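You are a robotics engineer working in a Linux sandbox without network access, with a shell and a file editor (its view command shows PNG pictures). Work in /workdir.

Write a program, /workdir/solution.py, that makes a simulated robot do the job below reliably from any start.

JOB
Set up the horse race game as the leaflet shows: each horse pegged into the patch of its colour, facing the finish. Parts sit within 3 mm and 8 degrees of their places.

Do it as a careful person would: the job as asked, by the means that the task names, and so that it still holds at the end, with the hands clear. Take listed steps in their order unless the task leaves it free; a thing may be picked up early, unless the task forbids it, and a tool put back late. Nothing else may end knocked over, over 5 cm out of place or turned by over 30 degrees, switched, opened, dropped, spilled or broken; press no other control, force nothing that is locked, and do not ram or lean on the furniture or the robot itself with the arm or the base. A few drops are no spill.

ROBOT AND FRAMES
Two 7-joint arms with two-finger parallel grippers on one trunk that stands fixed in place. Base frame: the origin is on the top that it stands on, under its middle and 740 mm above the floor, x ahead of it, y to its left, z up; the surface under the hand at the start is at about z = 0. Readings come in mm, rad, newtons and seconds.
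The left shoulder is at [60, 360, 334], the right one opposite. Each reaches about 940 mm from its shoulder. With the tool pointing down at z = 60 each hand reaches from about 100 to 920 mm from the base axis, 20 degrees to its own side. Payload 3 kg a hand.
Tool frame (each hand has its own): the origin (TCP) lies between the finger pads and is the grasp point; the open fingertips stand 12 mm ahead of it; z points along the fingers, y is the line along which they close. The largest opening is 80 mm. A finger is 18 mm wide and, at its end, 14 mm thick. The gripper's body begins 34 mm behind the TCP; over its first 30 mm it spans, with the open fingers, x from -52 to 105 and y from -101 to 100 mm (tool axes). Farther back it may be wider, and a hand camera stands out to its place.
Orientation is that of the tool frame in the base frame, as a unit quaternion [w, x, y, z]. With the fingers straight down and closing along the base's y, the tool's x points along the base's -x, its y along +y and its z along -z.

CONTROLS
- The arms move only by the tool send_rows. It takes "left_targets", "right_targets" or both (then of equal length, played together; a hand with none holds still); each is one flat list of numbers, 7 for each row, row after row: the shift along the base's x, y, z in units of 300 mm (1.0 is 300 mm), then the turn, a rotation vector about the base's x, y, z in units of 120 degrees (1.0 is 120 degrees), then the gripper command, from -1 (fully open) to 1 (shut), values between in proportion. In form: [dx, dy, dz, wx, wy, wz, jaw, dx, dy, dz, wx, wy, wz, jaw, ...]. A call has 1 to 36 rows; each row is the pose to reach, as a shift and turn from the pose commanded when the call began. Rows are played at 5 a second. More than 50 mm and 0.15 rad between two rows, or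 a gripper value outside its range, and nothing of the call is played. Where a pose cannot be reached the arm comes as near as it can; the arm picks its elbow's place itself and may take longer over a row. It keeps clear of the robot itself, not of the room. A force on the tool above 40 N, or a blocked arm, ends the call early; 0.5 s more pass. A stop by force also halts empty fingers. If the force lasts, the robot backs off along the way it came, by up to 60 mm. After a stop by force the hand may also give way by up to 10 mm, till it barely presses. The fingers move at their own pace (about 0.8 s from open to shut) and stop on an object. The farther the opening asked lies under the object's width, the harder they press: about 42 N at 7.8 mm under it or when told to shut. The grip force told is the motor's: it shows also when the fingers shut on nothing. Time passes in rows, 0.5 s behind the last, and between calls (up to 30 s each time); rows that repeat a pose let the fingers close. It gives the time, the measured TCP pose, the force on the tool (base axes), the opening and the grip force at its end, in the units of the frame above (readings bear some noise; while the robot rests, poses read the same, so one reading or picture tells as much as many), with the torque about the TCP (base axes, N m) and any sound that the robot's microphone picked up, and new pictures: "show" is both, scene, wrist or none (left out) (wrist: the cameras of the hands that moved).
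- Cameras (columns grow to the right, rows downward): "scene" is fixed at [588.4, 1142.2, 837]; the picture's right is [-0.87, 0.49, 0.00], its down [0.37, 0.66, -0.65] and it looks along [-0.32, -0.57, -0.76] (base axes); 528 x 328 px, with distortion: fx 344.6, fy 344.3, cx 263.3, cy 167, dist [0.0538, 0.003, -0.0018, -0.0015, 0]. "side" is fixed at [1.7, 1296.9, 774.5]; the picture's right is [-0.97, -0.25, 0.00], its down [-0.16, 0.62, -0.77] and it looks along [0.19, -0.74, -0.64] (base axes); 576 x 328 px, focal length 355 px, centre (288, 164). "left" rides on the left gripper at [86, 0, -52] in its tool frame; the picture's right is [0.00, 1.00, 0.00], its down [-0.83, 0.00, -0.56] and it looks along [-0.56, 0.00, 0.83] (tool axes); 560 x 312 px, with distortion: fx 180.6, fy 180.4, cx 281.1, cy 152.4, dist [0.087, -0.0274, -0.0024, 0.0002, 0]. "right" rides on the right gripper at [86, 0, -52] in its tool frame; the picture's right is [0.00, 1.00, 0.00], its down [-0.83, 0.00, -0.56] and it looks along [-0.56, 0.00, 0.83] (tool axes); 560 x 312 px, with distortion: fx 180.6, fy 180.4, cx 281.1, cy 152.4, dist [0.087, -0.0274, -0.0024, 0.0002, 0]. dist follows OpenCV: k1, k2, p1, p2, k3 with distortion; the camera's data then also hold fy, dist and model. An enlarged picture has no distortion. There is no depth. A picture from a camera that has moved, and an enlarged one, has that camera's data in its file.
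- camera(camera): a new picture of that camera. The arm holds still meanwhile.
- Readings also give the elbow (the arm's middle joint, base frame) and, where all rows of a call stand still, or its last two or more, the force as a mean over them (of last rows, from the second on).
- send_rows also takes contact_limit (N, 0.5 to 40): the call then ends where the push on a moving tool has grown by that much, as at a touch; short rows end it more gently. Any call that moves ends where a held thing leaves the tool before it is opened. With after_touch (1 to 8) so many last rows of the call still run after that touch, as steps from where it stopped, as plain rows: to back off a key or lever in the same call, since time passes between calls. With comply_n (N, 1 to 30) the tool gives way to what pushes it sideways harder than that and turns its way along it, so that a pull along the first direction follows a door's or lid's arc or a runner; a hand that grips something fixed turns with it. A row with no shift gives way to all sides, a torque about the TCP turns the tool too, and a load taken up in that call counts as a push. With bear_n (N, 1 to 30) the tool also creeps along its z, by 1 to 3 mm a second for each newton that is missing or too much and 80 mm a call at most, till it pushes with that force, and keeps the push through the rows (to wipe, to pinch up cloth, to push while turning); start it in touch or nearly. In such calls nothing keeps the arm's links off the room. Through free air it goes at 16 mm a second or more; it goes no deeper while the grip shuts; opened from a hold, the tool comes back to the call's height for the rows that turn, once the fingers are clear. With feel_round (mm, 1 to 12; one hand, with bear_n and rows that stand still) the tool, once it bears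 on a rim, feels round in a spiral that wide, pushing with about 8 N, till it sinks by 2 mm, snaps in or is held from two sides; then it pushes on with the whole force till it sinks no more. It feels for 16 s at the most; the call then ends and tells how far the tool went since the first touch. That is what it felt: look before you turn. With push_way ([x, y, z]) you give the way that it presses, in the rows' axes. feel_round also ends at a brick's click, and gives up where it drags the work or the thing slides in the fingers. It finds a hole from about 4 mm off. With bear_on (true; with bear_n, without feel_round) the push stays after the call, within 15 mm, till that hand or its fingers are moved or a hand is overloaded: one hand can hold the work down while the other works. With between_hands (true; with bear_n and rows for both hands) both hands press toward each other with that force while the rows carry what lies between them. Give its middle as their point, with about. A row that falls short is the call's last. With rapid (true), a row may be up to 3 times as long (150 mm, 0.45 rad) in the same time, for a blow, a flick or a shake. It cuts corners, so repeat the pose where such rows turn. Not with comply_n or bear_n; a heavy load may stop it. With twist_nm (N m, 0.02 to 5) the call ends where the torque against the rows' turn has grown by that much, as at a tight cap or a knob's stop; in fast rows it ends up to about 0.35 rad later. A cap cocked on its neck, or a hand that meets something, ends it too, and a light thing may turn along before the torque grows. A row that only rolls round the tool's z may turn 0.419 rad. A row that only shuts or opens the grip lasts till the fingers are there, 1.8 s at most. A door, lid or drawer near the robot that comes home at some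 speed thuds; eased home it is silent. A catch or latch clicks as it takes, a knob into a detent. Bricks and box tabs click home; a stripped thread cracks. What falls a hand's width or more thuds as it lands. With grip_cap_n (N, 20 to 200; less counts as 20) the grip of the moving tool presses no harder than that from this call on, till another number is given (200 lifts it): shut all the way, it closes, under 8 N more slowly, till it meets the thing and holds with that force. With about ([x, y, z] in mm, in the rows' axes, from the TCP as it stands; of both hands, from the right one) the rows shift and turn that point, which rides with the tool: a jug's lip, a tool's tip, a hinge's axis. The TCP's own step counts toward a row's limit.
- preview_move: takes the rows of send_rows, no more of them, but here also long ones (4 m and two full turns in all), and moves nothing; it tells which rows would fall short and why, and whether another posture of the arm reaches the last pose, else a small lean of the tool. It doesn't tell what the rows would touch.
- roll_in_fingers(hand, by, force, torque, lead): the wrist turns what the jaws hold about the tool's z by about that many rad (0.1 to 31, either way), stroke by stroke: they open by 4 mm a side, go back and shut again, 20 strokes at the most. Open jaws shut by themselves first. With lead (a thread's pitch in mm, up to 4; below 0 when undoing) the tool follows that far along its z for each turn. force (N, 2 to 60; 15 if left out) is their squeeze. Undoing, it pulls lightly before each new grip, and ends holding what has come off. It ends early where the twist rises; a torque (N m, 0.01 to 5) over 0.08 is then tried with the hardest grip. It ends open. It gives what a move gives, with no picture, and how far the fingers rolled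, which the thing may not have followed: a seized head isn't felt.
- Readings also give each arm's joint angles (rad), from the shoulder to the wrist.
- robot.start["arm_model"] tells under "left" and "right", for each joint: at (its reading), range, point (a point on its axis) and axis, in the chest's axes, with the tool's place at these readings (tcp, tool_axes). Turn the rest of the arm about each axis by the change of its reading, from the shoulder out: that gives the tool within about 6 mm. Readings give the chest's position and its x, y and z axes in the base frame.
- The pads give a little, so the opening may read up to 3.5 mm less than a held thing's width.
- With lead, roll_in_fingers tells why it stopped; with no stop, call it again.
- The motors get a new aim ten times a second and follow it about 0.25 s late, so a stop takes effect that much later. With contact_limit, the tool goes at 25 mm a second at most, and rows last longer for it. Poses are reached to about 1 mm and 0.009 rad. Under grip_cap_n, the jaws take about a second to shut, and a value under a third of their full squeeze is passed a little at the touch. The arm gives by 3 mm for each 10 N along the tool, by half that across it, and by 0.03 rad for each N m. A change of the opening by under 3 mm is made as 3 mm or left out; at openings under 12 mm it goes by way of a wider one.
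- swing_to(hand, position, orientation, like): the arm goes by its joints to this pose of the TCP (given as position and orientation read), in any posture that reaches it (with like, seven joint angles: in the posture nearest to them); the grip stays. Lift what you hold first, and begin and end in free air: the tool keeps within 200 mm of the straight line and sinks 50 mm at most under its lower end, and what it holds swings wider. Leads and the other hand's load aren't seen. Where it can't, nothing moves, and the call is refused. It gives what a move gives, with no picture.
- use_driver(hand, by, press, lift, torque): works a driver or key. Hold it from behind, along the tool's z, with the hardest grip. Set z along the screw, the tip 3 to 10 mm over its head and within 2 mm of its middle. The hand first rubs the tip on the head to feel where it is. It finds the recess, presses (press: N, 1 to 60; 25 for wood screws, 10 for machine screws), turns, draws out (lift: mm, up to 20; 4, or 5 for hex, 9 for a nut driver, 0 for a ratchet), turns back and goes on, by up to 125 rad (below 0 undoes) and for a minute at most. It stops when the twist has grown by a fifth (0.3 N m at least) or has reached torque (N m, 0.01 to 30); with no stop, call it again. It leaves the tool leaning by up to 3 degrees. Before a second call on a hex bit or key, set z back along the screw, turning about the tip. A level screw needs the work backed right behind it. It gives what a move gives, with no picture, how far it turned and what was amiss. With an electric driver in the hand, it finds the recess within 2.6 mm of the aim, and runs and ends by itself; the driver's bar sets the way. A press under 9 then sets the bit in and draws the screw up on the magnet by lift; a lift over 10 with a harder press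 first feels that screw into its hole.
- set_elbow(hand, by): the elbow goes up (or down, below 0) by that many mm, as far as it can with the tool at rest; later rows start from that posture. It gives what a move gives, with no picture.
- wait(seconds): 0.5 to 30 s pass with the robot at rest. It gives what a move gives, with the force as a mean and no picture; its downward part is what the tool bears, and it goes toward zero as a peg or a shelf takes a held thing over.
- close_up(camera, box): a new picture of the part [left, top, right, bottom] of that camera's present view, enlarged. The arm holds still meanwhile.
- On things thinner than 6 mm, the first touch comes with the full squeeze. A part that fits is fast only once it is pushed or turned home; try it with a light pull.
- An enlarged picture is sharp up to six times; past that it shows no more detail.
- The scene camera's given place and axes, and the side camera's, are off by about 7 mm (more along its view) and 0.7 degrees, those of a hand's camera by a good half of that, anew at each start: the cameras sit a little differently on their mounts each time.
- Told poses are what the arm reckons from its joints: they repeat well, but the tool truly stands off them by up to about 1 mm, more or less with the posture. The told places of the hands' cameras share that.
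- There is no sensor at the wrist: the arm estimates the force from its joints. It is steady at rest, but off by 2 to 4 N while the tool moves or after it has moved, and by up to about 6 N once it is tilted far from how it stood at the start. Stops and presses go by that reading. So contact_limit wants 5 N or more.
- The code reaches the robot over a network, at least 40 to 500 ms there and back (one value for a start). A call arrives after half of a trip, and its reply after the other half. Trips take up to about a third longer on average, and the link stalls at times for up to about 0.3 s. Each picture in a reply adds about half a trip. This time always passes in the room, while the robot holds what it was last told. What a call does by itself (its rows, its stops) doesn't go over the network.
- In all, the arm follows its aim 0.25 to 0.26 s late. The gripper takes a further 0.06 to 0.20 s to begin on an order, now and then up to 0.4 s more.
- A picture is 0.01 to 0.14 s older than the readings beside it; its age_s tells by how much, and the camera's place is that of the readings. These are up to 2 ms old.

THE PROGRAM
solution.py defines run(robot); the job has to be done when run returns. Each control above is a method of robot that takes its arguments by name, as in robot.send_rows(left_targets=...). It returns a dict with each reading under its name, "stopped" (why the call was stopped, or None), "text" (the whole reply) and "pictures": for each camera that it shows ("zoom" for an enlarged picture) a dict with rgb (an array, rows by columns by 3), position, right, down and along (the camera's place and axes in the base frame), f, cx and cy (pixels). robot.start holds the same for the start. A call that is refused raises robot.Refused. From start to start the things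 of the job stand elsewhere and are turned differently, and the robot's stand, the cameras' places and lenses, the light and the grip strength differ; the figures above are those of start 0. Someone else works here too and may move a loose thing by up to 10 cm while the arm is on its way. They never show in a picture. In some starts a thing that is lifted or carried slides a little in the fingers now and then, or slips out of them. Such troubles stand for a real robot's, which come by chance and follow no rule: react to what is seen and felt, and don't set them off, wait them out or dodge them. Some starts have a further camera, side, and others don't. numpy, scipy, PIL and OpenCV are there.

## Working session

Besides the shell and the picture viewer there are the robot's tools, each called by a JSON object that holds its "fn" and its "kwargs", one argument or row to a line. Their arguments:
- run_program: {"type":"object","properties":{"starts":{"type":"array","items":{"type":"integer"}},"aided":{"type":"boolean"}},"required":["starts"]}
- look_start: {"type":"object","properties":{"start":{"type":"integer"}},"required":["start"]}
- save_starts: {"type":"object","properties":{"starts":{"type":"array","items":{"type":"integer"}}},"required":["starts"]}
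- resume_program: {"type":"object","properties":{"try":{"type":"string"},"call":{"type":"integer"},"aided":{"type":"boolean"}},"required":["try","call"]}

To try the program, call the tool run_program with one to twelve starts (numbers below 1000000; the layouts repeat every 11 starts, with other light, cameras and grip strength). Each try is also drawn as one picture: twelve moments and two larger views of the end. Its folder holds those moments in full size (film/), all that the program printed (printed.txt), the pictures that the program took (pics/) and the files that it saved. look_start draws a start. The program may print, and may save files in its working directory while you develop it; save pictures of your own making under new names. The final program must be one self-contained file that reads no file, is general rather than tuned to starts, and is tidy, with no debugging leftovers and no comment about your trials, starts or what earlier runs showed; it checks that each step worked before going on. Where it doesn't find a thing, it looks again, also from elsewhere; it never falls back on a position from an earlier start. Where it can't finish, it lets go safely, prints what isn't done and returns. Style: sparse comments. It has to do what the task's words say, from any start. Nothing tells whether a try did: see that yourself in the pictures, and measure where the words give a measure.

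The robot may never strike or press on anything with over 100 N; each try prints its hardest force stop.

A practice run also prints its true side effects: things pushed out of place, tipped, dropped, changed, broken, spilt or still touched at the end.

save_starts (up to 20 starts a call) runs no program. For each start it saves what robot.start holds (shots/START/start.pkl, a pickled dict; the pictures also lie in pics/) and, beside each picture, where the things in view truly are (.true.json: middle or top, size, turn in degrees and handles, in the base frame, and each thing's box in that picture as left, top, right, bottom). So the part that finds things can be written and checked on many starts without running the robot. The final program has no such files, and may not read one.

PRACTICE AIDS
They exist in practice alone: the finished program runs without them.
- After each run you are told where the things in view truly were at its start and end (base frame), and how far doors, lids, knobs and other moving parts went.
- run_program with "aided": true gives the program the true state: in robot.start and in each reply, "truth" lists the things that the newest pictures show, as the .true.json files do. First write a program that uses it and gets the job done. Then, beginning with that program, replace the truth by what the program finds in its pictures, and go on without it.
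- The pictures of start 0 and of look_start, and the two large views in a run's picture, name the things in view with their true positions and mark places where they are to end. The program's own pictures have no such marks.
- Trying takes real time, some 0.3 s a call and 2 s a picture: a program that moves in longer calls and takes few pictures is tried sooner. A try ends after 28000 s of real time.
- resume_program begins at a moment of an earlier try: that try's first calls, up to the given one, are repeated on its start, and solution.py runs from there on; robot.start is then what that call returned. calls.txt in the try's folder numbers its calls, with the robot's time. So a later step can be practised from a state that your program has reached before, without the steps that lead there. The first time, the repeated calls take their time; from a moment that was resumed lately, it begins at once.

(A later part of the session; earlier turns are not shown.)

```bash
cd /workdir && cat src/f_cell.py src/i_survey.py
```

```text
# ---------------------------------------------------------------- the table and what is on it

NEXT_GAME = 425


class Thing:
    def __init__(self, name, shape, colour):
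        self.name, self.shape, self.colour = name, shape, colour
        self.T, self.known, self.is_sure = None, False, True
        self.rivals, self.not_at, self.doubts, self.shoves = [], [], 0, 0
        self.colours = np.where(shape.colours == "own", colour, shape.colours)
        self.shades = sorted(set(self.colours) - {""})
        self.palette = np.where(self.colours == "", -1, np.searchsorted(self.shades, self.colours))

    @property
    def centre(self):
        return apply(self.T, self.shape.centre)

    def solids(self):
        return [] if self.T is None else [box.at(self.T) for box in self.shape.boxes]


class Cell:
    def __init__(self, robot):
        self.robot = robot
        self.arms = [Arm(self, side) for side in ("left", "right")]
        self.board, self.leaflet = Thing("board", BOARD, "wood"), Thing("leaflet", LEAFLET, "wood")
        self.blocks = [Thing("block", shape, "wood") for shape in BLOCKS]
        self.parts = ([Thing(f"{colour} horse", HORSE, colour) for colour in PATCHES]
                      + [Thing("fence", FENCE, "white") for _ in range(4)] + [Thing("cup", CUP, "gold")]
                      + [Thing("post", POST, "red") for _ in range(2)] + [Thing("beam", BEAM, "red")])
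        self.surveyed = self.heard_fall = False

    def call(self, control, **arguments):
        try:
            reply = getattr(self.robot, control)(**arguments)
        except self.robot.Refused as refusal:
            raise Refusal(f"{control} was refused") from refusal
        self.heard_fall |= "thud" in reply["text"]
        if "left_position" in reply:
            for arm in self.arms:
                arm.read(reply)
        return reply

    def bounds(self):
        """Room that the arms keep out of: the walls, the next game, and where nothing has been looked at."""
        wall = self.board.T[1, 3] + 1020 if self.board.known else max(510, self.robot.start["left_position"][1] + 140)
        out = [Box((715, -2000, 0), (900, 2000, 1200)), Box((-500, wall, 0), (900, 2000, 1200)),
               Box((-1200, -2000, -500), (-220, 2000, 170))]
        if self.board.T is None:
            return out + [Box((-100, -2000, 0), (800, 2000, 280))]
        x, y = self.board.T[:2, 3]
        out += [Box((440, -2000, 0), (900, y - 620, 285)), Box((160, -2000, 0), (900, y - 620, 130)),
                Box((160, -2000, 0), (900, y - 470, 35))]
        if self.leaflet.T is None:
            out.append(Box((x + 140, y - 300, 0), (900, y + 300, 275)))
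        return out if self.surveyed else out + [Box((-100, -2000, 0), (900, 2000, 115))]

    def low_air(self):
        """Layers that a swing leaves as soon as it can: over the whole table, and a thicker one over the next game."""
        layers = [Box((-100, -2000, -500), (900, 2000, 40))]
        return layers if self.board.T is None else layers + [Box((-100, -2000, -500), (900, self.board.T[1, 3] - NEXT_GAME, 150))]

    def floors(self):
        return [solid for thing in [self.board] + self.blocks for solid in thing.solids()]

    def fixtures(self):
        return self.bounds() + self.leaflet.solids()

    def part_solids(self, but=None):
        return [solid for part in self.parts if part is not but for solid in part.solids()]

    def solids(self, but=None):
        return [TABLE] + self.floors() + self.fixtures() + self.part_solids(but)

    def obstructions(self, part):
        return self.floors() + self.leaflet.solids()[:1] + self.part_solids(part)

    def holder(self, part):
        return next((arm for arm in self.arms if arm.load is part), None)

    def sits_in(self, part, name, slot):
        return part.name == name and part.known and not self.holder(part) and part.shape.offset(part.T, self.board.T @ slot) < 3

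    def is_seated(self, part):
        return any(self.sits_in(part, *step) for step in SLOTS)

    def loose(self):
        return [part for part in self.parts if part.known and not self.holder(part) and not self.is_seated(part)]

    def is_filled(self, name, slot):
        return any(self.sits_in(part, name, slot) for part in self.parts)

    def unfilled(self):
        return [(name, slot) for name, slot in SLOTS if not self.is_filled(name, slot)]

    def stands_on(self, part, floor):
        return part.T is not None and not self.holder(part) and floor.solids()[0].distance(part.centre * [1, 1, 0]) < 2

    def move_floor(self, floor, T):
        """Sets the pose of the board or a block, and takes along what stands on it."""
        if floor.T is not None:
            T = max(T @ floor.shape.symmetries, key=lambda option: option[:3, 0] @ floor.T[:3, 0])
            for part in self.parts:
                if self.stands_on(part, floor):
                    part.T = T @ inv(floor.T) @ part.T
        floor.T, floor.known = T, True

    def photograph(self, camera, lo, hi, zoom=None):
        """The part lo to hi of a camera's view, in one enlargement or, at a given zoom, pieced together from several."""
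        full = np.array(self.robot.start["pictures"][camera]["rgb"].shape[1::-1], float)
        lo, hi = np.clip(lo, 0, full - 20), np.clip(hi, 20, full)
        size = full / max(zoom or 1, min(6, (full / (hi - lo)).min()))
        counts = np.ceil((hi - lo - size - 1) / (size - 8)).clip(0).astype(int) + 1
        starts = [np.linspace(a, b - s, n) if n > 1 else [np.clip((a + b - s) / 2, 0, f - s)]
                  for a, b, s, n, f in zip(lo, hi, size, counts, full)]
        tiles = [self.call("close_up", camera=camera, box=[*corner.tolist(), *(corner + size).tolist()])["pictures"]["zoom"]
                 for corner in lattice(*starts)]
        if len(tiles) == 1:
            return tiles[0]
        f = tiles[0]["f"]
        corners = np.array([(np.array([[0, 0], full - 1]) - [t["cx"], t["cy"]]) * f / t["f"] for t in tiles])
        grid = corners.reshape(*counts, 2, 2)
        origin = np.array([grid[0, :, 0, 0].max(), grid[:, 0, 0, 1].max()])
        extent = np.array([grid[-1, :, 1, 0].min(), grid[:, -1, 1, 1].min()]) - origin
        canvas = np.zeros((int(extent[1]), int(extent[0]), 4), np.float32)
        for tile, corner in zip(tiles, corners[:, 0] - origin):
            layer = np.dstack([tile["rgb"], np.ones(tile["rgb"].shape[:2])]).astype(np.float32)
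            layer = cv2.warpAffine(layer, np.c_[np.eye(2) * f / tile["f"], corner], canvas.shape[1::-1])
            shared, filled = (layer[..., 3] > .999) & (canvas[..., 3] > .999), layer[..., 3] > .999
            if shared.sum() > 200:
                layer[..., :3] *= np.median((canvas[shared, :3] + 1) / (layer[shared, :3] + 1), 0)
            canvas[filled] = layer[filled]
        canvas = canvas[..., :3].clip(0, 255).astype(np.uint8)
        return dict(tiles[0], rgb=canvas, cx=-origin[0], cy=-origin[1])


# ---------------------------------------------------------------- looking round

Outlook = namedtuple("Outlook", "arm q cost shown")
SURE, BORNE_OUT, OUTLOOK_HEIGHT = .6, .42, 325
BOARD_DRIFT, SEAT_SLACK = 8, (2, 2, 1, .5, .5, 1)


def outlooks(cell, spots, earlier):
    """Postures high over the table, each with the spots that it shows well and from a side not yet taken."""
    lo, hi = spots.min(0), spots.max(0)
    more = max(0, 200 - (hi[1] - lo[1]) / 2)
    poses = np.array([shift(x, y, OUTLOOK_HEIGHT) @ turn("z", bearing) @ DOWNWARD @ turn("y", tilt) for x, y, bearing, tilt in
                      lattice((200, 330, 460), span(lo[1] - more, hi[1] + more, 130), np.arange(0, 360, 45), (0, -14))])
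    taken, found = [unit(view.eye - spots) * view.shows(spots)[:, None] for view in earlier], []
    for arm in cell.arms:
        q, cost = arm.best_postures(poses)
        easy = np.flatnonzero(cost < 4)
        for i in easy[arm.is_free(q[easy])] if len(easy) else ():
            camera = poses[i] @ CAMERA
            d, ray = apply(inv(camera), spots), camera[:3, 3] - spots
            shown = (np.abs(d[:, 0]) < .98 * d[:, 2]) & (d[:, 1] > -.66 * d[:, 2]) & (d[:, 1] < .12 * d[:, 2])
            shown &= dot(ray, ray) < 580 ** 2
            for side in taken:
                shown &= dot(side, unit(ray)) < .9
            shown[shown] = ~hidden(STAND + cell.leaflet.solids()[:1], spots[shown], camera[:3, 3])
            found.append(Outlook(arm, q[i], cost[i] + arm.reluctance, shown))
    return found


def tour(cell, spots, earlier=(), most=7):
    """Pictures from above that together show the spots."""
    options, wanted, views = outlooks(cell, spots, earlier), np.ones(len(spots), bool), []
    for _ in range(min(len(options), most + 12)):
        options.sort(key=lambda option: (option.shown & wanted).sum() / (8 + option.cost - option.arm.other.is_parked))
        arm, q, _, shown = options.pop()
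        new = spots[shown & wanted]
        if len(views) == most or len(new) <= len(spots) / 150:
            break
        if arm.other.park() and arm.go(q):
            views.append(arm.look(np.vstack(new[:, None] + lattice((-45, 45), (-45, 45), (-15, 40))), 3))
            wanted &= ~(shown & views[-1].shows(spots))
    return views


def spots_round(cell, centre, reach):
    """Places on the table, within reach of a centre along x and y, where a part may be."""
    lo, hi = np.maximum(centre[:2] - reach, [20, -2000]), np.minimum(centre[:2] + reach, [630, 2000])
    spots = lattice(span(lo[0], hi[0], 25), span(lo[1], hi[1], 25), (15,))
    return spots[(clearance(STAND, spots) > 20) & (clearance(cell.leaflet.solids(), spots) > 13)]


def table_spots(cell):
    return spots_round(cell, cell.board.centre + [0, 20, 0], np.array([400, 490]))


def glimpse_board(cell):
    """The likeliest pose of the board by the fixed cameras."""
    best = Find(0, None)
    for camera in sorted({"scene", "side"} & set(cell.robot.start["pictures"])):
        if best.score < SURE + .15:
            picture = cell.photograph(camera, np.zeros(2), np.full(2, 1000.))
            view = View(picture, colour_cast(picture["rgb"]), blockers=STAND + [solid for arm in cell.arms for solid in arm.body()])
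            best = max([best] + search(cell.board, [Plan(view, (0, -900), (750, 900), 4)], spots=4), key=lambda find: find.score)
    return best


def find_board(cell):
    """Finds the board with a hand's camera, first near where it is thought to be."""
    views = []
    for reach, most, enough in ((170, 1, .55), (260, 3, .5), (600, 5, .45)):
        centre = cell.board.centre
        views += tour(cell, spots_round(cell, centre, reach), views, most)
        plans = [Plan(view, (0, centre[1] - reach - 200), (750, centre[1] + reach + 200), 4) for view in views]
        for score, T in distinct(BOARD, search(cell.board, plans, blockers=cell.part_solids(), spots=4), 30, 2):
            if score < SURE:
                T, score = lock_on_board(max(plans, key=lambda plan: plan.worth(T[:3, 3], BOARD.size / 3)).view, T)
            if score > enough:
                return cell.move_floor(cell.board, levelled(T, BOARD_HEIGHT))
    raise Halt("the board was not found")


def confirm_board(cell, view):
    """Sets a picture right by the board in it, or finds the board anew if it isn't where it had been."""
    board, support = refine(BOARD, cell.board.T, [view], on_level(BOARD, cell.board.T), most=900, blockers=cell.part_solids())
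    if support > BORNE_OUT and BOARD.offset(board, cell.board.T) < BOARD_DRIFT:
        view.remount(inv(view.told) @ cell.board.T @ inv(board) @ view.T)
    else:
        find_board(cell)


def tool_pose_to_see(target, distance, elevation, bearing):
    """The tool pose that has the target a little above the middle of the picture."""
    return (shift(*target) @ turn("z", bearing) @ turn("y", elevation) @ shift(-distance)
            @ turn("y", -52) @ DOWNWARD @ shift(*-CAMERA[:3, 3]))


def align_camera(arm, count, give):
    """Learns how the hand's camera sits from pictures of the board, taken from several sides."""
    cell, views, taken = arm.cell, [], []
    near = np.clip(apply(inv(cell.board.T), arm.chain.shoulder)[0], -70, 70)
    distances, elevations, bearings = lattice((230, 290, 380), (38, 50, 65, 80), np.arange(0, 360, 20)).T
    arm.other.park()
    for along, across in ((1, 0), (.2, 0), (1, 30), (.6, -30))[:count]:
        target = apply(cell.board.T, np.array([near * along, across, 0]))
        q, cost = arm.best_postures(np.array([tool_pose_to_see(target, *way) for way in zip(distances, elevations, bearings)]))
        cost += 2 * (distances > 300) + 1.5 * (elevations < 45)
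        cost += sum(3 * np.cos(np.radians(bearings - old)).clip(0) ** 2 for old in taken)
        for i in np.argsort(cost)[:25]:
            if cost[i] < 10 and arm.is_free(q[i])[0] and arm.go(q[i]):
                taken.append(bearings[i])
                views.append(arm.look(target + lattice((-1, 1), (-1, 1), (0,)) * distances[i] / 4))
                break
    result = calibrate(views, cell.board.T, give)
    if result:
        arm.mount, cell.board.T = result
    return bool(result)


def is_doubtful(thing, plans, blockers):
    """Whether the pictures show the place of a thing well, but not the thing."""
    if max(plan.worth(thing.centre, thing.shape.size / 3) for plan in plans) < .6:
        return False
    find = judge(thing, thing.T, plans, blockers)
    return find.score < SURE - .1 or thing.shape.offset(find.T, thing.T) > 6


def check_seat(cell, part, seat, views):
    """Whether the pictures show the part down in this seat or standing on its rims; if so, its pose is noted."""
    shape, reach, blockers = part.shape, PEG_REACH[part.shape], cell.obstructions(part)
    shares = [view.shows(apply(seat, shape.skin[::20]), blockers).mean() for view in views]
    views = [view for view, share in zip(views, shares) if share > max(.15, .7 * max(shares))]
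    leans = [shift(z=PEG / 2) @ turn("y", np.degrees(np.arcsin(side * PEG / (2 * reach)))) for side in (1, -1) if reach]
    fits = [refine(shape, seat @ guess, views, SEAT_SLACK, seat, blockers=blockers) for guess in [EYE, shift(z=PEG)] + leans]
    T, support = max(fits, key=lambda fit: fit[1])
    down = right_way_up(shape, fits[0][0], views, blockers)
    if fits[0][1] > max(BORNE_OUT, support - .06) and shape.offset(down, seat) < 4 + shape.size / 100:
        part.T = seat
    elif support > BORNE_OUT + .05 * (1 + part.doubts):
        part.T = right_way_up(shape, T, views, blockers)
    else:
        return False
    part.rivals = []
    return True


def find_fixtures(cell, views):
    shares = [view.shows(apply(cell.board.T, BOARD.skin[::50])).mean() for view in views]
    if cell.surveyed and max(shares, default=0) > .35:
        confirm_board(cell, views[np.argmax(shares)])
    x, y = cell.board.centre[:2]
    if cell.leaflet.T is None:
        finds = search(cell.leaflet, [Plan(view, (x + 140, y - 400), (720, y + 400), 4) for view in views], spots=3)
        cell.leaflet.T = finds[0].T if finds and finds[0].score > .45 else None
    sheet = cell.leaflet.solids()[:1]
    blockers = sheet + cell.part_solids()
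    plans = [Plan(view, (-60, y - 520), (720, y + 600), 4, sheet, [cell.board]) for view in views]
    for block in cell.blocks:
        if not block.known or is_doubtful(block, plans, blockers):
            finds = search(block, plans, blockers=blockers, spots=3)
            if finds and finds[0].score > .45:
                cell.move_floor(block, finds[0].T)


def unclaimed(cell, part, finds):
    """Those finds that are not some known part, with less credit for unlikely ones, the best first."""
    taken, kept = [solid for other in cell.parts if other.known for solid in other.solids()], []
    for score, T in finds:
        refuted = any(np.linalg.norm(apply(T, part.shape.centre) - spot) < 15 for spot in part.not_at)
        on_rims = T[2, 2] > .99 and T[2, 3] > BLOCK_HEIGHT + PEG / 2
        outside = T[0, 3] > 675 or (T[1, 3] < cell.board.T[1, 3] - NEXT_GAME and part.shape is not BEAM)
        if (clearance(taken, apply(T, part.shape.skin[::7])) < .5).mean() < .15:
            kept.append(Find(score - .2 * refuted - .15 * outside - .04 * on_rims, T))
    return ranked(kept)


def tumbled_finds(part, seeds, plans, floors, blockers):
    poses = [find.T for seed in distinct(part.shape, seeds, part.shape.size, 2)
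             for find in tumble(part, apply(seed.T, part.shape.centre), plans, floors)]
    return [Find(score - .1, T) for score, T in (judge(part, T, plans, blockers, 12) for T in poses)]


def take_stock(cell, views, wanted=None):
    """Checks what is known against the pictures, and searches them for whatever is missing; less will do for a wanted part."""
    if not views:
        return
    find_fixtures(cell, views)
    y, floors, sheet = cell.board.centre[1], cell.floors(), cell.leaflet.solids()[:1]
    known, searched = [cell.board], {}
    plans = [Plan(view, (-60, y - 560), (720, y + 620), 2, sheet, known) for view in views]
    for part in cell.parts:
        if part.known and not cell.holder(part) and not cell.is_seated(part):
            part.known = not is_doubtful(part, plans, floors + sheet)
    for name, slot in cell.unfilled() if cell.surveyed else ():
        seat, lost = cell.board.T @ slot, [part for part in cell.parts if part.name == name and not part.known]
        if lost and not any(part.known and part.shape.offset(part.T, seat) < 15 for part in cell.parts):
            nearest = min(lost, key=lambda part: 100 if part.T is None else part.shape.offset(part.T, seat))
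            nearest.known = check_seat(cell, nearest, seat, views)
    known += [part for part in cell.parts if part.known]
    for part in [part for part in cell.parts[::-1] if not part.known]:
        if part.name not in searched:
            spots = {FENCE: 20, POST: 8}.get(part.shape, 10 if part.colour == "black" else 4)
            searched[part.name] = search(part, plans, floors, floors + sheet, spots)
        finds = unclaimed(cell, part, searched[part.name])
        if cell.surveyed and finds and finds[0].score < .9:
            finds = ranked(finds + unclaimed(cell, part, tumbled_finds(part, finds, plans, floors, floors + sheet)))
        if finds and finds[0].score > SURE - .13 * (part is wanted):
            near = [find for find in finds if find.score > finds[0].score - .15 and part.shape.offset(find.T, finds[0].T) < 70]
            part.T, *part.rivals = [find.T for find in distinct(part.shape, near, 6, 4)]
            part.known, part.is_sure = True, finds[0].score > SURE
            known.append(part)


def hunt(cell, part, views=()):
    """Looks for a part, first from two sides round its last place, then all over the table and from other sides."""
    last, rounds = part.T, [[table_spots(cell)]] * 2
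    if last is not None:
        rounds.insert(0, [spots_round(cell, part.centre, reach) for reach in (125, 90)])
        for post in cell.parts if part.shape is BEAM else ():
            if post.shape is POST and cell.is_seated(post) and np.linalg.norm((post.centre - part.centre)[:2]) < 200:
                post.known = False
    part.T, part.known = None, False
    for left, regions in zip(range(len(rounds))[::-1], rounds):
        for spots in regions:
            views = [*tour(cell, spots, views), *views]
        take_stock(cell, views, None if left else part)
        if part.known:
            return
        if last is not None:
            part.not_at.append(apply(last, part.shape.centre))
    raise Lost(f"the {part.name} was not found")


def get_ready(cell):
    """Finds the board, learns the hands' cameras and surveys the table."""
    glimpse = glimpse_board(cell)
    for arm in cell.arms:
        if arm.T[2, 3] < OUTLOOK_HEIGHT:
            arm.rise(OUTLOOK_HEIGHT + 10 - arm.T[2, 3])
    for arm in cell.arms:
        arm.choose_rest()
        arm.park()
    if glimpse.score < SURE:
        glimpse = max(glimpse, glimpse_board(cell), key=lambda find: find.score)
    if glimpse.T is None:
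        raise Halt("the board was not found")
    cell.board.T = glimpse.T
    for _ in range(3):
        find_board(cell)
        for arm in cell.arms:
            arm.choose_rest()
        near, far = sorted(cell.arms, key=lambda arm: abs(arm.chain.shoulder[1] - cell.board.centre[1]))
        if align_camera(near, 4, 30):
            break
    else:
        raise Halt("the board could not be measured")
    far.reluctance = 0 if align_camera(far, 3, .5) else 4
    views = []
    for _ in range(2):
        if cell.leaflet.T is None or not all(thing.known for thing in cell.blocks + cell.parts):
            views += tour(cell, table_spots(cell), views)
            take_stock(cell, views)
    cell.surveyed = True
```

```bash
cd /workdir && cat dev/wrap.py dev/st.py dev/judge.py dev/x1.py dev/y1.py dev/ed.py; ls runs | tail -30
```

```text
# DEV
import pickle,time,sys,io,traceback
np.set_printoptions(precision=1,suppress=True,linewidth=220)
def _show(way):
    if not way[1]: return 'NO WAY'
    o=f'{way[0]:.1f}'
    for st in way[1]:
        if isinstance(st,Station):
            if st.T is None: continue
            o+=f' [{st.arm.side[0]} c{st.cost:.1f} tilt{angle(st.T[:3,2],-Z_AXIS):.0f} roll{np.degrees(np.arcsin(st.T[2,1])):.0f} at{inv(st.hold.T)[:3,3].round()} w{st.hold.width:.0f}+{st.opening-st.hold.width:.0f}{"" if st.closing is EYE else " HINGE"}]'
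        else: o+=f' <meet {st.giver.chain.frames(st.giving)[0,6,:3,3].round()} w{st.hold.width:.0f}>'
    return o
_K=np.array([1,1,1,57.3,57.3,57.3])
class _Rec:
    def __init__(s,robot,log):
        s.robot,s.start,s.Refused,s.log,s.n,s.t=robot,robot.start,robot.Refused,log,0,0
        s.out=open('rec.pkl','wb'); pickle.dump(robot.start,s.out); s.truth=[]
    def __getattr__(s,name):
        def f(**k):
            s.n+=1
            if s.n>1800: s.log('CALL CAP'); raise SystemExit('call cap')
            try: r=getattr(s.robot,name)(**k)
            except s.Refused as e:
                pickle.dump((name,k,str(e)),s.out); s.log('  REFUSED',name,k.get('hand'),np.array(k.get('position',0)),str(e)[:160]); raise
            q=dict(r); q['pictures']={c:dict(p,rgb=cv2.imencode('.png',p['rgb'])[1].tobytes()) for c,p in r.get('pictures',{}).items()}
            pickle.dump((name,k,q),s.out); s.out.flush(); s.t=r.get('t',s.t); s.truth=r.get('truth') or s.truth
            if name=='send_rows' and r['stopped']:
                sd='left' if 'left_targets' in k else 'right'
                s.log('   rows',sd[0],len(k[sd+'_targets'])//7,np.array(r[sd+'_position']),'F',np.array(r[sd+'_force']),'w',r[sd+'_grip_width'],str(r['stopped']).split('):')[-1][:50])
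            if name=='swing_to' and r['stopped']: s.log('   SWING STOPPED',r['text'][:300])
            for line in r.get('text','').split('\n'):
                if 'sound' in line.lower() or 'heard' in line.lower(): s.log('   SOUND',line[:200])
            return r
        return f
def _snapper(G,R,path):
    """dumps cell states at each advance and stock-taking"""
    import pickle
    out=open(path,'wb'); V=G['View']; init=V.__init__; seen={}
    def init2(s,picture,cast=1,mount=G['EYE'],blockers=()):
        init(s,picture,cast,mount,blockers); s.args=(picture,cast)
    V.__init__=init2
    def solid(b): return ('box',b.T,b.half) if hasattr(b,'half') else ('ball',b.centre,b.extent)
    def state(c):
        things=[c.board,c.leaflet]+c.blocks+c.parts
        return dict(n=R.n,surveyed=c.surveyed,truth=R.truth,things=[(t.T,t.known,t.not_at) for t in things],
                    arms=[dict({k:getattr(a,k) for k in('T','q','width','mount','hold','grasp','opening','reluctance','barred','rest')},load=c.parts.index(a.load) if a.load else None) for a in c.arms])
    def view(v):
        if getattr(v,'key',None) is None:
            v.key=len(seen); seen[v.key]=1; p,cast=v.args
            pickle.dump(('view',v.key,dict(p,rgb=G['cv2'].imencode('.png',p['rgb'])[1].tobytes()),cast,G['inv'](v.told)@v.T,[solid(b) for b in v.blockers]),out)
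        return v.key
    adv,stock=G['advance'],G['take_stock']
    def advance(c,name,slot,*a):
        pickle.dump(('advance',state(c),name,slot),out); out.flush(); return adv(c,name,slot,*a)
    def take_stock(c,views,*a,**k):
        pickle.dump(('stock',state(c),[view(v) for v in views]),out); out.flush(); return stock(c,views,*a,**k)
    G['advance'],G['take_stock']=advance,take_stock
_run=run
def run(robot):
    G=globals(); file=open('log.txt','w'); t0=time.process_time()
    def log(*a): print(f'{R.n:4d} {R.t:6.1f} {time.process_time()-t0:4.0f}',*a,file=file,flush=True)
    R=_Rec(robot,log); depth=[]; sup=[]; held=[]; G['LOG']=log; _snapper(G,R,'snap.pkl')
    def tr(name,centre):
        ts=[t for t in R.truth if name in t['name']]
        if not ts: return ''
        t=min(ts,key=lambda t:np.linalg.norm(centre-t['centre'])); return f"| true {np.array(t['centre'])-centre} yaw {t['yaw']} tilt {t.get('tilt')}"
    def hook(name,before=None,after=None):
        f=G[name]
        def g(*a,**k):
            if before: before(*a,**k)
            depth.append(name)
            try: r=f(*a,**k)
            except Halt as e:
                if len(depth)<4 and name!='advance': log('HALT in',name,e)
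                raise
            except Exception:
                log('BUG in',name,traceback.format_exc()); raise
            finally: depth.pop()
            if after: after(r,*a,**k)
            return r
        G[name]=g
    names={HORSE:'horse',FENCE:'fence',CUP:'cup',POST:'post',BEAM:'beam',BOARD:'board'}
    def refined(r,shape,T,views,*a,**k):
        sup.append(r[1])
        if depth and depth[-1] in('inspect','aim','hand_over','review'):
            v=views[0]; ax=v.tool if depth[-1]=='gauge' else EYE; C=apply(r[0],shape.centre)
            d=np.r_[(C-apply(T,shape.centre))@ax[:3,:3],untwist(r[0]@inv(T))[3:]@ax[:3,:3]*57.3]
            log('    fit',depth[-1],names[shape],f'{r[1]:.2f}',d,f'yaw {heading(r[0][:3,0]):.1f} tilt {angle(r[0][:3,2],Z_AXIS):.1f}',tr(names[shape],C))
    hook('refine',None,refined)
    hook('glimpse_board',None,lambda r,c:log('glimpse',round(r.score,2),r.T is not None and (r.T[:2,3],round(heading(r.T[:3,0])))))
    hook('find_board',None,lambda r,c:log('board',c.board.T[:3,3],round(heading(c.board.T[:3,0]),1)))
    hook('align_camera',None,lambda r,a,*_:log('align',a.side,r,untwist(a.mount)*_K,a.cell.board.T[:3,3],round(heading(a.cell.board.T[:3,0]),1)))
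    hook('tour',None,lambda r,*a,**k:log('tour',[v.eye for v in r]))
    hook('search',None,lambda r,th,*a,**k:log('   search',th.name,[(round(float(f.score),2),*apply(f.T,th.shape.centre).round().astype(int).tolist()) for f in r[:5]]))
    hook('tumbled_finds',None,lambda r,th,*a,**k:log('   tumbled',th.name,[(round(float(f.score),2),*apply(f.T,th.shape.centre).round().astype(int).tolist(),round(angle(f.T[:3,2],Z_AXIS))) for f in ranked(r)[:4]]))
    hook('is_doubtful',None,lambda r,th,*a:r and log('   doubtful',th.name))
    hook('take_stock',None,lambda r,c,v,*a:log('stock; missing',[p.name for p in c.parts+c.blocks if not p.known],c.leaflet.T is not None))
    hook('hunt',lambda c,p,*a:log('HUNT',p.name),lambda r,c,p,*a:log(' found',p.name,p.centre,f'tilt {angle(p.T[:3,2],Z_AXIS):.0f}',len(p.rivals),tr(p.name,p.centre)))
    hook('plan',None,lambda r,c,p,g:log(' plan',p.name,p.centre,_show(r)))
    hook('fill',lambda c,n,s:log('=== ',n,s[:3,3]))
    for n in('pick','hand_over','place'): hook(n,(lambda n:lambda *a:log(' ',n))(n))
    for n in('inspect','aim'): hook(n)
    hook('close_on',None,lambda r,a,h:log('   closed',r,a.width,h.width))
    hook('insert',None,lambda r,a,t,*_:log('   INSERT',r,round(height_over(a,t),1),(a.T-t)[:3,3]))
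    def gauged(r,a,v,**k):
        d=a.hold@inv(a.grasp); C=a.load.centre
        log('    gauge',' '.join(f'{s:.2f}' for s in sup[:8]),f'n{len(sup)} {max(sup):.2f}','SLID' if a.grasp is not held[0] else '',(a.hold-held[0])[:3,3],(untwist(a.hold@inv(held[0]))*_K)[3:],f'tilt {angle(a.load.T[:3,2],Z_AXIS):.1f}',tr(names[a.load.shape],C))
    def gauging(a,v,**k): sup.clear(); held[:]=[a.grasp]
    hook('gauge',gauging,gauged)
    hook('check_seat',lambda *a:sup.clear(),lambda r,c,p,seat,v:log('    seat',p.name,r,p.T is seat,' '.join(f'{s:.2f}' for s in sup),tr(names[p.shape],apply(seat,p.shape.centre))))
    hook('right_way_up',None,lambda r,sh,T,v,b:r is not T and depth[-1:]!=['search'] and log('    FLIP',names[sh],depth[-1:],apply(T,sh.centre),r[:3,2]))
    hook('advance'); hook('get_ready'); hook('hindrance',None,lambda r,*a:log('  hindrance',[p.name for p in r]))
    hook('review',lambda c:log('REVIEW')); hook('set_aside',lambda *a:log('SET ASIDE'))
    hook('make_room',lambda c,p,g:log('MAKE ROOM',p.name,p.centre))
    hook('shove',lambda c,p,s:log('SHOVE',p.name,p.centre,s.arm.side,f'tilt {angle(s.T[:3,2],-Z_AXIS):.0f}',s.T[:3,3],s.closing[:3,3]),lambda r,c,p,s:log('  shoved to',p.centre,tr(p.name,p.centre)))
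    _run(R); log('end')
exec(open('/workdir/dev/rec.py').read())
np.set_printoptions(precision=1,suppress=True,linewidth=220)
exec(open('/workdir/dev/wrap.py').read().split('_K=')[0].replace('# DEV',''))
class Snap:
    def __init__(s,run):
        s.dir=glob.glob(f'/workdir/runs/{run}')[0]; s.start=pickle.load(open(s.dir+'/rec.pkl','rb')); f=open(s.dir+'/snap.pkl','rb'); s.pics={}; s.steps=[]
        try:
            while True:
                e=pickle.load(f)
                if e[0]=='view': s.pics[e[1]]=e[2:]
                else: s.steps.append(e)
        except (EOFError,pickle.UnpicklingError): pass
    def cell(s,st):
        c=Cell(Fake(s.start)); c.surveyed=st['surveyed']; c.truth=st['truth']; c.n=st['n']
        for t,(T,k,na) in zip([c.board,c.leaflet]+c.blocks+c.parts,st['things']): t.T,t.known,t.not_at=T,k,list(na)
        for a,d in zip(c.arms,st['arms']):
            a.__dict__.update(d); a.barred=list(a.barred); a.load=None if d['load'] is None else c.parts[d['load']]
        return c
    def view(s,key):
        p,cast,mount,bl=s.pics[key]; p=dict(p,rgb=cv2.imdecode(np.frombuffer(p['rgb'],np.uint8),1))
        v=View(p,cast,mount,[Box(-b[2],b[2],b[1]) if b[0]=='box' else Ball(b[1],b[2]) for b in bl]); v.raw=p['rgb']; return v
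    def at(s,kind,n,i=0):
        e=[e for e in s.steps if e[0]==kind and e[1]['n']>=n][i]; c=s.cell(e[1])
        return (c,e[2],e[3]) if kind=='advance' else (c,[s.view(k) for k in e[2]])
import sys,glob,re
for d in sorted(glob.glob(f'/workdir/runs/{sys.argv[1]}_*')):
    L=open(d+'/log.txt').read().split('\n'); P=open(d+'/printed.txt').read().strip().split('\n')
    print(d.split('/')[-1],L[-2][:24],{k:sum(k in l for l in L) for k in('HUNT','SHOVE','SOUND','BUG','INSERT False','SET ASIDE','passed its limit','STOPPED') if any(k in l for l in L)},[p.replace('Setback: ','') for p in P][:9])
exec(open('/workdir/dev/rec.py').read())
R=records(sys.argv[1]); ims=[]
for n in map(int,sys.argv[2:]):
    name,k,r=R[n]
    if name!='close_up': print(n,name); continue
    im=decode(r)['pictures']['zoom']['rgb'].copy(); cv2.putText(im,f'{n} {k["camera"][0]}',(3,15),0,.5,(255,255,0),1); ims.append(im)
while len(ims)%3: ims.append(ims[0]*0)
cv2.imwrite('/workdir/dev/g.png',np.vstack([np.hstack(ims[i:i+3]) for i in range(0,len(ims),3)])[...,::-1])
import sys
exec(open('dev/st.py').read())
R=list(records(sys.argv[1]))
for n in map(int,sys.argv[2:]):
    name,k,r=R[n]
    print(n,name,{a:(np.round(np.array(b).reshape(-1,7)*[300,300,300,120,120,120,1],2).tolist() if 'targets' in a else b) for a,b in k.items()})
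    print(r['text'][:900] if isinstance(r,dict) else r)
def sub(f,a,b,n=1):
    s=open('/workdir/src/'+f+'.py').read(); assert s.count(a)>=1,(f,a); assert n!=1 or s.count(a)==1,(f,a,s.count(a)); open('/workdir/src/'+f+'.py','w').write(s.replace(a,b))
def between(f,a,b,new):
    s=open('/workdir/src/'+f+'.py').read(); i=s.index(a); j=s.index(b,i) if b else len(s); open('/workdir/src/'+f+'.py','w').write(s[:i]+new+s[j:])
046_start1103
046_start1104
046_start1105
046_start1106
046_start1107
046_start1108
046_start1109
046_start1110
047_start1320
047_start1321
047_start1322
047_start1323
047_start1324
047_start1325
047_start1326
047_start1327
047_start1328
047_start1329
047_start1330
048_start1430
048_start1431
048_start1432
048_start1433
048_start1434
048_start1435
048_start1436
048_start1437
048_start1438
048_start1439
048_start1440
```

```bash
cd /workdir && grep -n -E "cup|SHOVE|MAKE ROOM|SOUND|shoved" runs/048_start1439/log.txt | cut -c1-220 | head -70; cat src/c_kinematics.py | head -60
```

```text
14:  70  106.6   30    search cup [(0.82, 119, 229, 25), (0.52, 120, 228, 25), (0.52, 115, 225, 12), (0.51, 104, 220, 12), (0.47, 367, 607, 34)]
210: 318  575.1  138    SOUND heard: thud
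263: 372  678.9  166 ===  cup [158.  18.   0.]
264: 372  678.9  169  plan cup [118.8 229.2  25. ] 1.5 [r c0.9 tilt30 roll0 at[-0.  0. 32.] w26+14] [r c0.6 tilt30 roll0 at[-0.  0. 32.] w26+7]
266: 381  699.4  170     fit inspect cup 0.07 [ 3.2 -1.3 -0.  -0.   0.  -0. ] yaw 0.0 tilt 0.0 
267: 381  699.4  170 HUNT cup
270: 397  724.9  173     seat cup False False 0.00 0.00 
271: 397  724.9  174    search cup [(0.94, 46, 232, 12), (0.7, 46, 230, 12), (0.66, 35, 233, 12), (0.64, 35, 233, 12)]
273: 397  724.9  174  found cup [ 46.3 232.3  11.7] tilt 87 0 
274: 397  724.9  182  plan cup [ 46.3 232.3  11.7] NO WAY
275: 397  724.9  182 MAKE ROOM cup [ 46.3 232.3  11.7]
277: 397  724.9  253 SHOVE cup [ 46.3 232.3  11.7] right tilt 45 [ 29.8 230.8  39.7] [132.7 -18.5   0. ]
278: 402  764.7  255     fit inspect cup 0.80 [ 0.6 -0.2 -0.1  0.   0.  -0.1] yaw -92.0 tilt 87.0 
280: 406  778.0  255   shoved to [179.1 213.4  11.7] 
281: 406  778.0  255 HUNT cup
284: 416  786.7  257     seat cup False False 0.10 0.18 
285: 416  786.7  258    search cup [(0.77, 39, 230, 12), (0.77, 52, 229, 12), (0.62, 53, 225, 12), (0.59, 41, 225, 12), (0.46, 68, 226, 25)]
286: 416  786.7  274    tumbled cup [(0.74, 50, 230, 8, 89), (0.74, 50, 230, 9, 89), (0.71, 50, 230, 9, 91), (0.7, 49, 230, 8, 87)]
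288: 416  786.7  274  found cup [ 39.3 230.3  11.7] tilt 87 2 
289: 416  786.7  282  plan cup [ 39.3 230.3  11.7] NO WAY
290: 416  786.7  282 MAKE ROOM cup [ 39.3 230.3  11.7]
292: 416  786.7  353 SHOVE cup [ 39.3 230.3  11.7] left tilt 45 [ 56.2 226.9  39.7] [132.7 -18.5   0. ]
294: 425  836.8  354     fit inspect cup 0.24 [ 0.1 -0.5 -0.2  0.   0.   1.9] yaw 87.5 tilt 87.0 
295: 425  836.8  354     fit inspect cup 0.74 [ 2.  -0.2 -1.1 -0.  -0.   0.7] yaw -91.1 tilt 87.0 
296: 425  836.8  354     fit inspect cup 0.74 [ 1.   4.4 -1.1 -0.  -0.  12.9] yaw -91.2 tilt 87.0 
297: 425  836.8  354   shoved to [ 54.2 229.2  10.6] 
298: 425  836.8  362  plan cup [ 54.2 229.2  10.6] NO WAY
299: 425  836.8  362 MAKE ROOM cup [ 54.2 229.2  10.6]
301: 425  836.8  425 SHOVE cup [ 54.2 229.2  10.6] right tilt 45 [-28.1 224.7  27.8] [101.  -14.1   0. ]
303: 431  879.8  442  plan cup [ 54.2 229.2  10.6] NO WAY
304: 431  879.8  442 MAKE ROOM cup [ 54.2 229.2  10.6]
306: 431  879.8  506 SHOVE cup [ 54.2 229.2  10.6] left tilt 45 [-10.8 198.9  17.8] [86.5 18.5  0. ]
309: 441  921.8  508     fit inspect cup 0.58 [ 0.3 -0.5 -0.4 -0.  -0.  -1. ] yaw -92.1 tilt 87.1 
310: 446  933.8  508   shoved to [140.  247.7  10.6] 
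311: 446  933.8  508 HUNT cup
314: 455  943.9  510     seat cup False False 0.00 0.00 
315: 455  943.9  510    search cup [(0.85, 95, 261, 12), (0.63, 98, 257, 12), (0.62, 85, 253, 12), (0.53, 98, 253, 12)]
316: 455  943.9  525    tumbled cup [(0.78, 94, 261, 10, 88), (0.77, 93, 261, 10, 88), (0.77, 93, 261, 10, 88), (0.77, 93, 260, 10, 87)]
318: 455  943.9  525  found cup [ 95.  260.6  11.7] tilt 87 0 
319: 455  943.9  533  plan cup [ 95.  260.6  11.7] NO WAY
320: 455  943.9  533 MAKE ROOM cup [ 95.  260.6  11.7]
322: 455  943.9  646 SHOVE cup [ 95.  260.6  11.7] left tilt 60 [ 55.2 215.2  26.8] [67.8 38.5  0. ]
323: 459  980.3  646     fit inspect cup 0.70 [-2.1 -1.6 -0.3  0.  -0.  -0.6] yaw -47.7 tilt 87.0 
324: 464  992.1  646   shoved to [162.7 298.4  11.7] 
325: 464  992.1  646 HUNT cup
328: 470  999.2  647     seat cup False False 0.12 0.11 
329: 470  999.2  647    search cup [(0.92, 116, 286, 12), (0.91, 117, 286, 12), (0.63, 108, 276, 12), (0.63, 119, 284, 12)]
331: 470  999.2  647  found cup [116.2 285.9  11.7] tilt 87 0 
332: 470  999.2  655  plan cup [116.2 285.9  11.7] NO WAY
333: 470  999.2  655 MAKE ROOM cup [116.2 285.9  11.7]
335: 470  999.2  753 SHOVE cup [116.2 285.9  11.7] left tilt 60 [ 97.7 233.8  26.8] [17.5 20.6  0. ]
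336: 474 1035.5  753     fit inspect cup 0.69 [-0.7 -2.1 -0.2  0.  -0.  -0.2] yaw -36.1 tilt 87.0 
337: 480 1048.0  753   shoved to [134.3 306.2  11.7] 
338: 480 1048.0  753 HUNT cup
341: 489 1057.0  754     seat cup False False 0.10 0.07 
342: 489 1057.0  755    search cup [(0.9, 119, 291, 12), (0.65, 121, 289, 12), (0.6, 113, 282, 12), (0.53, 124, 284, 12), (0.47, 97, 270, 12)]
343: 489 1057.0  770    tumbled cup [(0.81, 118, 291, 11, 87), (0.81, 118, 291, 11, 88), (0.81, 118, 291, 11, 89), (0.81, 118, 290, 11, 86)]
345: 489 1057.0  770  found cup [118.6 290.5  11.7] tilt 87 0 
346: 489 1057.0  777  plan cup [118.6 290.5  11.7] NO WAY
347: 489 1057.0  777 MAKE ROOM cup [118.6 290.5  11.7]
349: 489 1057.0  875 SHOVE cup [118.6 290.5  11.7] right tilt 60 [ 92.4 219.8  26.8] [16.9 23.7  0. ]
350: 499 1108.1  879     fit inspect cup 0.74 [-1.4 -0.1 -0.2  0.  -0.  -1.8] yaw -35.3 tilt 87.1 
351: 504 1118.6  879   shoved to [135.1 313.4  11.7] 
352: 504 1118.6  879 HUNT cup
355: 514 1127.3  880     seat cup False False 0.18 0.18 
356: 514 1127.3  881    search cup [(0.89, 115, 290, 12), (0.67, 113, 292, 12), (0.65, 118, 288, 12), (0.56, 121, 285, 12), (0.44, 94, 269, 12)]
357: 514 1127.3  896    tumbled cup [(0.83, 114, 291, 9, 90), (0.83, 114, 291, 9, 88), (0.82, 114, 291, 9, 91), (0.82, 114, 291, 9, 90)]
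359: 514 1127.3  896  found cup [115.4 290.1  11.7] tilt 87 0 
360: 514 1127.3  903  plan cup [115.4 290.1  11.7] NO WAY
361: 514 1127.3  903 MAKE ROOM cup [115.4 290.1  11.7]

# ---------------------------------------------------------------- arm and hand shapes

LINKS = [(0, 0, 0), (0, 0, -90), (0, 316, 90), (82.5, 0, 90), (-82.5, 384, -90), (0, 0, 90), (88, 207, 90)]
JOINT_SIGNS = {"left": [-1, 1, -1, -1, -1, -1, -1], "right": [1, 1, 1, -1, 1, -1, 1]}
JOINT_ZEROS = np.array([0, 0, 0, 0, 0, np.pi, np.pi])
SWIVELS = np.radians([0, 180] + [s * a for a in (3, 7, 12, 19, 28, 40, 55, 70, 88, 108, 130, 155) for s in (1, -1)])
# Balls round the right arm's links: frame, centre, radius. The left arm is its mirror image.
BALLS = np.array([
    (0, 0, 0, -105, 66), (1, 0, 0, 0, 62), (1, 0, 0, 72, 62), (1, 0, 0, -72, 62),
    (2, 0, 0, -215, 66), (2, 0, 0, -145, 58), (2, 15, 0, -75, 62),
    (3, 0, 0, 55, 60), (3, 0, 0, -55, 60), (4, 0, 0, -290, 62), (4, 0, 0, -215, 58),
    (4, 0, 45, -150, 45), (4, 0, 85, -85, 38), (4, 0, 78, 0, 56), (5, 0, 0, 0, 55),
    (6, 0, 0, -250, 50), (6, 0, 0, -200, 48), (6, 0, 0, -150, 48)], float)
UPPER_ARM, ELBOW, WRIST = 4, 7, 13
PALM = [Box((-20, -102, -110), (21, 102, -40)), Box((-17, -96, -42), (17, 96, -34)),
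        Box((-53, -17, -85), (-20, 17, -45)), Box((-14, -13, -28), (14, 13, 1), shift(86, 0, -52) @ turn("y", -34)),
        Box((20, -6, -98), (80, 6, -68)), Box((-36, -50, -152), (36, 92, -110))]
DOWNWARD = turn("y", 180)
CAMERA = frame(unit([-0.8268, 0, -0.5624]), unit([-0.5624, 0, 0.8268]), (86, 0, -52))
TABLE = Box((-1200, -2000, -100), (1200, 2000, 0))
TRUNK = [Ball((0, 0, z), 51) for z in (10, 40, 70)] + [
    Box((-125, -30, 80), (75, 30, 117)), Box((-22, -22, 0), (22, 22, 900), shift(-10, 0, 115) @ turn("y", -13))]
COLUMNS = [Ball((60, y, z), r) for y in (-360, 360) for z, r in ((0, 78), (40, 75), (80, 70), (125, 64), (170, 60))]
FEET = [Box((-94, y - w, 0), (60, y + w, z)) for y in (-360, 360) for w, z in ((95, 25), (70, 110))]
STAND = TRUNK + COLUMNS + FEET
# The robot keeps this far from its own parts.
KEEP_OFF = ([solid.grown(4) for solid in TRUNK] + [solid.grown(8) for solid in FEET]
            + [Ball((60, y, z), 96) for y in (-354, 354) for z in (0, 35, 70, 105, 140)])


def fingers(width):
    w = width / 2
    halves = [((-9, w, -6), (9, w + 15, 12)), ((-10, w + 9, -15), (10, w + 21, -6)),
              ((-11, w + 10, -34), (11, w + 27, -15))]
    return [Box(lo, hi, turn("z", a)) for lo, hi in halves for a in (0, 180)]


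PALM_POINTS = np.vstack([b.skin(s) for b, s in zip(PALM, (13, 9, 16, 14, 20, 30))])
PALM_CORNERS = np.vstack([b.skin(36) for b in PALM])


@functools.lru_cache(64)
def hand_points(width, fine=True):
    if fine:
        return np.vstack([PALM_POINTS] + [b.skin(6.5) for b in fingers(width)])
    return np.vstack([PALM_CORNERS] + [b.skin(20) for b in fingers(width)])


HAND_COUNT = len(hand_points(80, fine=False))


class Chain:
    """Forward and inverse kinematics of one arm, in the joint angles that the robot tells."""

    def __init__(self, start, side):
        model = start["arm_model"][side]
        self.shoulder = np.array(start["chest position"]) + model["point"][0]
        self.low, self.high = np.array(model["range"]).T
        self.signs = np.array(JOINT_SIGNS[side])
```

```bash
cd /workdir && sed -n 190,264p runs/048_start1439/log.txt | cut -c1-240; ls runs/048_start1439; cat runs/048_start1439/printed.txt
```

```text
 294  527.7  132   place
 298  534.1  133     gauge 0.65 0.67 0.67 0.67 0.66 0.67 0.67 0.48 n8 0.67  [0.2 0.  0.6] [-0.1 -0.   0.5] tilt 0.2 
 298  534.1  133     fit aim board 0.72 [-0.7 -2.   0.4  0.1 -0.1  0.1] yaw -93.0 tilt 0.1 
 300  537.8  133     gauge 0.66 0.67 0.66 0.67 0.64 0.66 0.67 0.49 n8 0.67  [ 0.4 -0.1  0.4] [-0.1 -0.   0.5] tilt 0.3 
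 300  537.8  133     fit aim board 0.72 [ 0.1 -0.   0.4  0.1 -0.1 -0. ] yaw -93.0 tilt 0.1 
 301  540.3  133    rows l 7 [223.3 614.8  59.2] F [-2.8 -1.5  0.9] w 8.0  the force on the tool changed by as much as was a
 302  549.7  133    rows l 2 [222.  612.5  50. ] F [-0.3 -1.1  2.4] w 8.0  it sank and bears again, or is held from two side
 303  549.7  134     gauge 0.67 0.48 0.53 0.59 0.68 0.65 0.67 n7 0.68  [0.9 0.  0.1] [-0.2 -0.   0.5] tilt 0.5 
 303  549.7  134    INSERT True -0.1 [-1.  -1.5 -0.3]
 306  553.5  134     seat fence True True 0.67 0.50 0.46 0.67 
 306  553.5  134 ===  fence [  24. -122.    0.]
 306  553.5  135  plan fence [268.6 201.7  30. ] 6.1 [l c2.1 tilt30 roll-0 at[26.  0. 29.] w8+14] [l c3.4 tilt30 roll0 at[26.  0. 29.] w8+7]
 306  553.5  135   pick
 311  562.5  136     fit inspect fence 0.72 [ 1.   0.  -0.1  0.   0.   0.4] yaw -90.4 tilt 0.0 
 313  567.5  136    closed True 7.6 8
 315  569.0  136     gauge 0.67 0.67 0.67 0.67 0.67 0.67 0.67 0.66 n8 0.67  [ 0.2 -0.2 -0.9] [ 0.1 -0.1  0.3] tilt 0.0 
 315  569.0  137  plan fence [270.6 202.7  90. ] 7.0 [l c7.0 tilt30 roll4 at[26.  0. 29.] w9+7]
 315  569.0  137   place
 316  569.0  138   REFUSED swing_to left [367.7 428.2 229. ] it found no way there; nothing moved
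 318  575.1  138    rows l 10 [367.7 427.6 229.1] F [-2.1 -2.  -4.9] w 0.0  the held thing left the tool; the commanded pose 
 318  575.1  138    SOUND heard: thud
 318  575.1  138 HALT in place the fence slipped out
 318  575.1  138 HUNT fence
 323  578.4  139 tour [array([460.5, 266.5, 380.4])]
 328  583.0  139 tour [array([241.3, 353.5, 380.3])]
 328  583.0  140     seat fence False False 0.18 0.16 0.07 0.08 
 328  583.0  147    search fence [(0.96, 358, 467, 27), (0.64, 342, 461, 27), (0.52, 376, 423, 27), (0.52, 345, 462, 42), (0.46, 346, 463, 27)]
 328  583.0  147 stock; missing [] True
 328  583.0  147  found fence [357.9 467.5  27. ] tilt 90 0 
 328  583.0  153  plan fence [357.9 467.5  27. ] 14.0 [r c2.0 tilt30 roll0 at[-36. -11.  18.] w20+14] <meet [450. 367. 190.] w8> [l c3.4 tilt30 roll0 at[26.  0. 29.] w8+7]
 328  583.0  153   pick
 336  615.4  155     fit inspect fence 0.70 [0.8 1.1 0.3 0.1 0.1 0.5] yaw -67.2 tilt 90.0 
 338  620.6  155    closed True 19.4 20
 340  622.1  155     gauge 0.64 0.64 0.64 0.63 0.58 0.63 0.64 0.32 n8 0.64  [ 0.   0.  -0.2] [ 0.1 -0.   0.5] tilt 89.8 
 340  622.1  160  plan fence [358.2 468.3  87.6] 9.1 <meet [360. 367. 190.] w8> [l c3.4 tilt30 roll0 at[26.  0. 29.] w8+7]
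 340  622.1  160   hand_over
 348  639.5  161     gauge 0.62 0.62 0.62 0.65 0.60 0.62 0.53 0.53 n8 0.65  [-0.1  0.5  0.2] [-0.2  0.1  0.1] tilt 44.5 
 349  639.5  161     fit hand_over fence 0.66 [-1.  -1.  -0.4 -0.  -0.2 -0.3] yaw 10.4 tilt 44.6 
 351  645.0  161    closed True 7.6 8
 357  658.9  162     gauge 0.63 0.63 0.63 0.63 0.63 0.63 0.63 0.63 n8 0.63  [ 0.2 -0.1  0.1] [-0.2  0.1  0.2] tilt 44.7 
 357  658.9  162  plan fence [395.8 374.9 175.9] 3.4 [l c3.4 tilt30 roll-0 at[26.  0. 29.] w9+7]
 357  658.9  162   place
 360  664.1  162     gauge 0.66 0.66 0.68 0.66 0.68 0.66 0.67 0.66 n8 0.68  [ 0.4  0.2 -0.2] [-0.4  0.1  0.5] tilt 0.3 
 360  664.1  163     fit aim board 0.69 [-0.7 -0.2 -0.9  0.1  0.1  0.1] yaw -92.9 tilt 0.1 
 362  668.0  163     gauge 0.61 0.63 0.63 0.63 0.66 0.63 0.63 0.63 n8 0.66  [ 0.5  0.2 -0.4] [-0.2  0.   0.6] tilt 0.3 
 362  668.0  163     fit aim board 0.73 [-0.4 -0.4 -1.1  0.1  0.1 -0. ] yaw -92.9 tilt 0.2 
 363  671.1  163    rows l 7 [215.3 483.7  49.3] F [-0.9 -2.9  1. ] w 7.6  the force on the tool changed by as much as was a
 364  671.1  163     gauge 0.61 0.38 0.48 0.58 0.62 0.62 0.57 n7 0.62  [ 0.4  0.2 -0.4] [-0.3 -0.1  0.5] tilt 0.3 
 364  671.1  163    INSERT True 0.0 [-0.3 -0.4 -0.1]
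 367  674.3  164     seat fence True True 0.52 0.55 0.50 0.56 
 367  674.3  164 REVIEW
 372  678.9  164 tour [array([459. , 714.2, 380.4])]
 372  678.9  164     fit review board 0.60 [-0.7  2.6  0.   0.   0.  -0. ] yaw -92.9 tilt 0.0 
 372  678.9  164     seat yellow horse True True 0.59 0.47 0.41 0.39 
 372  678.9  165     seat blue horse True True 0.61 0.45 0.43 0.42 
 372  678.9  165     seat red horse True True 0.68 0.59 0.59 0.56 
 372  678.9  165     seat black horse True True 0.63 0.21 0.23 0.29 
 372  678.9  165     seat orange horse True True 0.62 0.19 0.23 0.27 
 372  678.9  165     seat purple horse True True 0.65 0.35 0.29 0.31 
 372  678.9  166     seat fence True True 0.64 0.49 0.60 0.49 
 372  678.9  166     seat fence True True 0.53 0.29 0.24 0.24 
 372  678.9  166     seat fence True True 0.60 0.31 0.31 0.27 
 372  678.9  166     seat fence True True 0.61 0.59 0.53 0.54 
 372  678.9  166 ===  yellow horse [-132.   18.    0.]
 372  678.9  166 ===  blue horse [-68.  54.   0.]
 372  678.9  166 ===  red horse [-132.   90.    0.]
 372  678.9  166 ===  black horse [-68. -90.   0.]
 372  678.9  166 ===  orange horse [-132.  -54.    0.]
 372  678.9  166 ===  purple horse [-68. -18.   0.]
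 372  678.9  166 ===  fence [-104.  122.    0.]
 372  678.9  166 ===  fence [ 24. 122.   0.]
 372  678.9  166 ===  fence [-104. -122.    0.]
 372  678.9  166 ===  fence [  24. -122.    0.]
 372  678.9  166 ===  cup [158.  18.   0.]
 372  678.9  169  plan cup [118.8 229.2  25. ] 1.5 [r c0.9 tilt30 roll0 at[-0.  0. 32.] w26+14] [r c0.6 tilt30 roll0 at[-0.  0. 32.] w26+7]
calls.txt
film
film.png
log.txt
pics
printed.txt
rec.pkl
snap.pkl
solution.py
Setback: the fence slipped out
Setback: the right arm has no way there
Setback: there is no way to bring the cup to its place
Setback: there is no way to bring the cup to its place
Setback: there is no way to bring the cup to its place
Setback: there is no way to bring the cup to its place
Setback: there is no way to bring the cup to its place
Setback: there is no way to bring the cup to its place
Setback: there is no way to bring the cup to its place
Setback: there is no way to bring the cup to its place
Setback: there is no way to bring the cup to its place
Setback: there is no way to bring the cup to its place
Setback: there is no way to bring the cup to its place
Setback: there is no way to bring the cup to its place
Setback: there is no way to bring the cup to its place
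Setback: there is no way to bring the cup to its place
Setback: there is no way to bring the cup to its place
Not set up: cup
```

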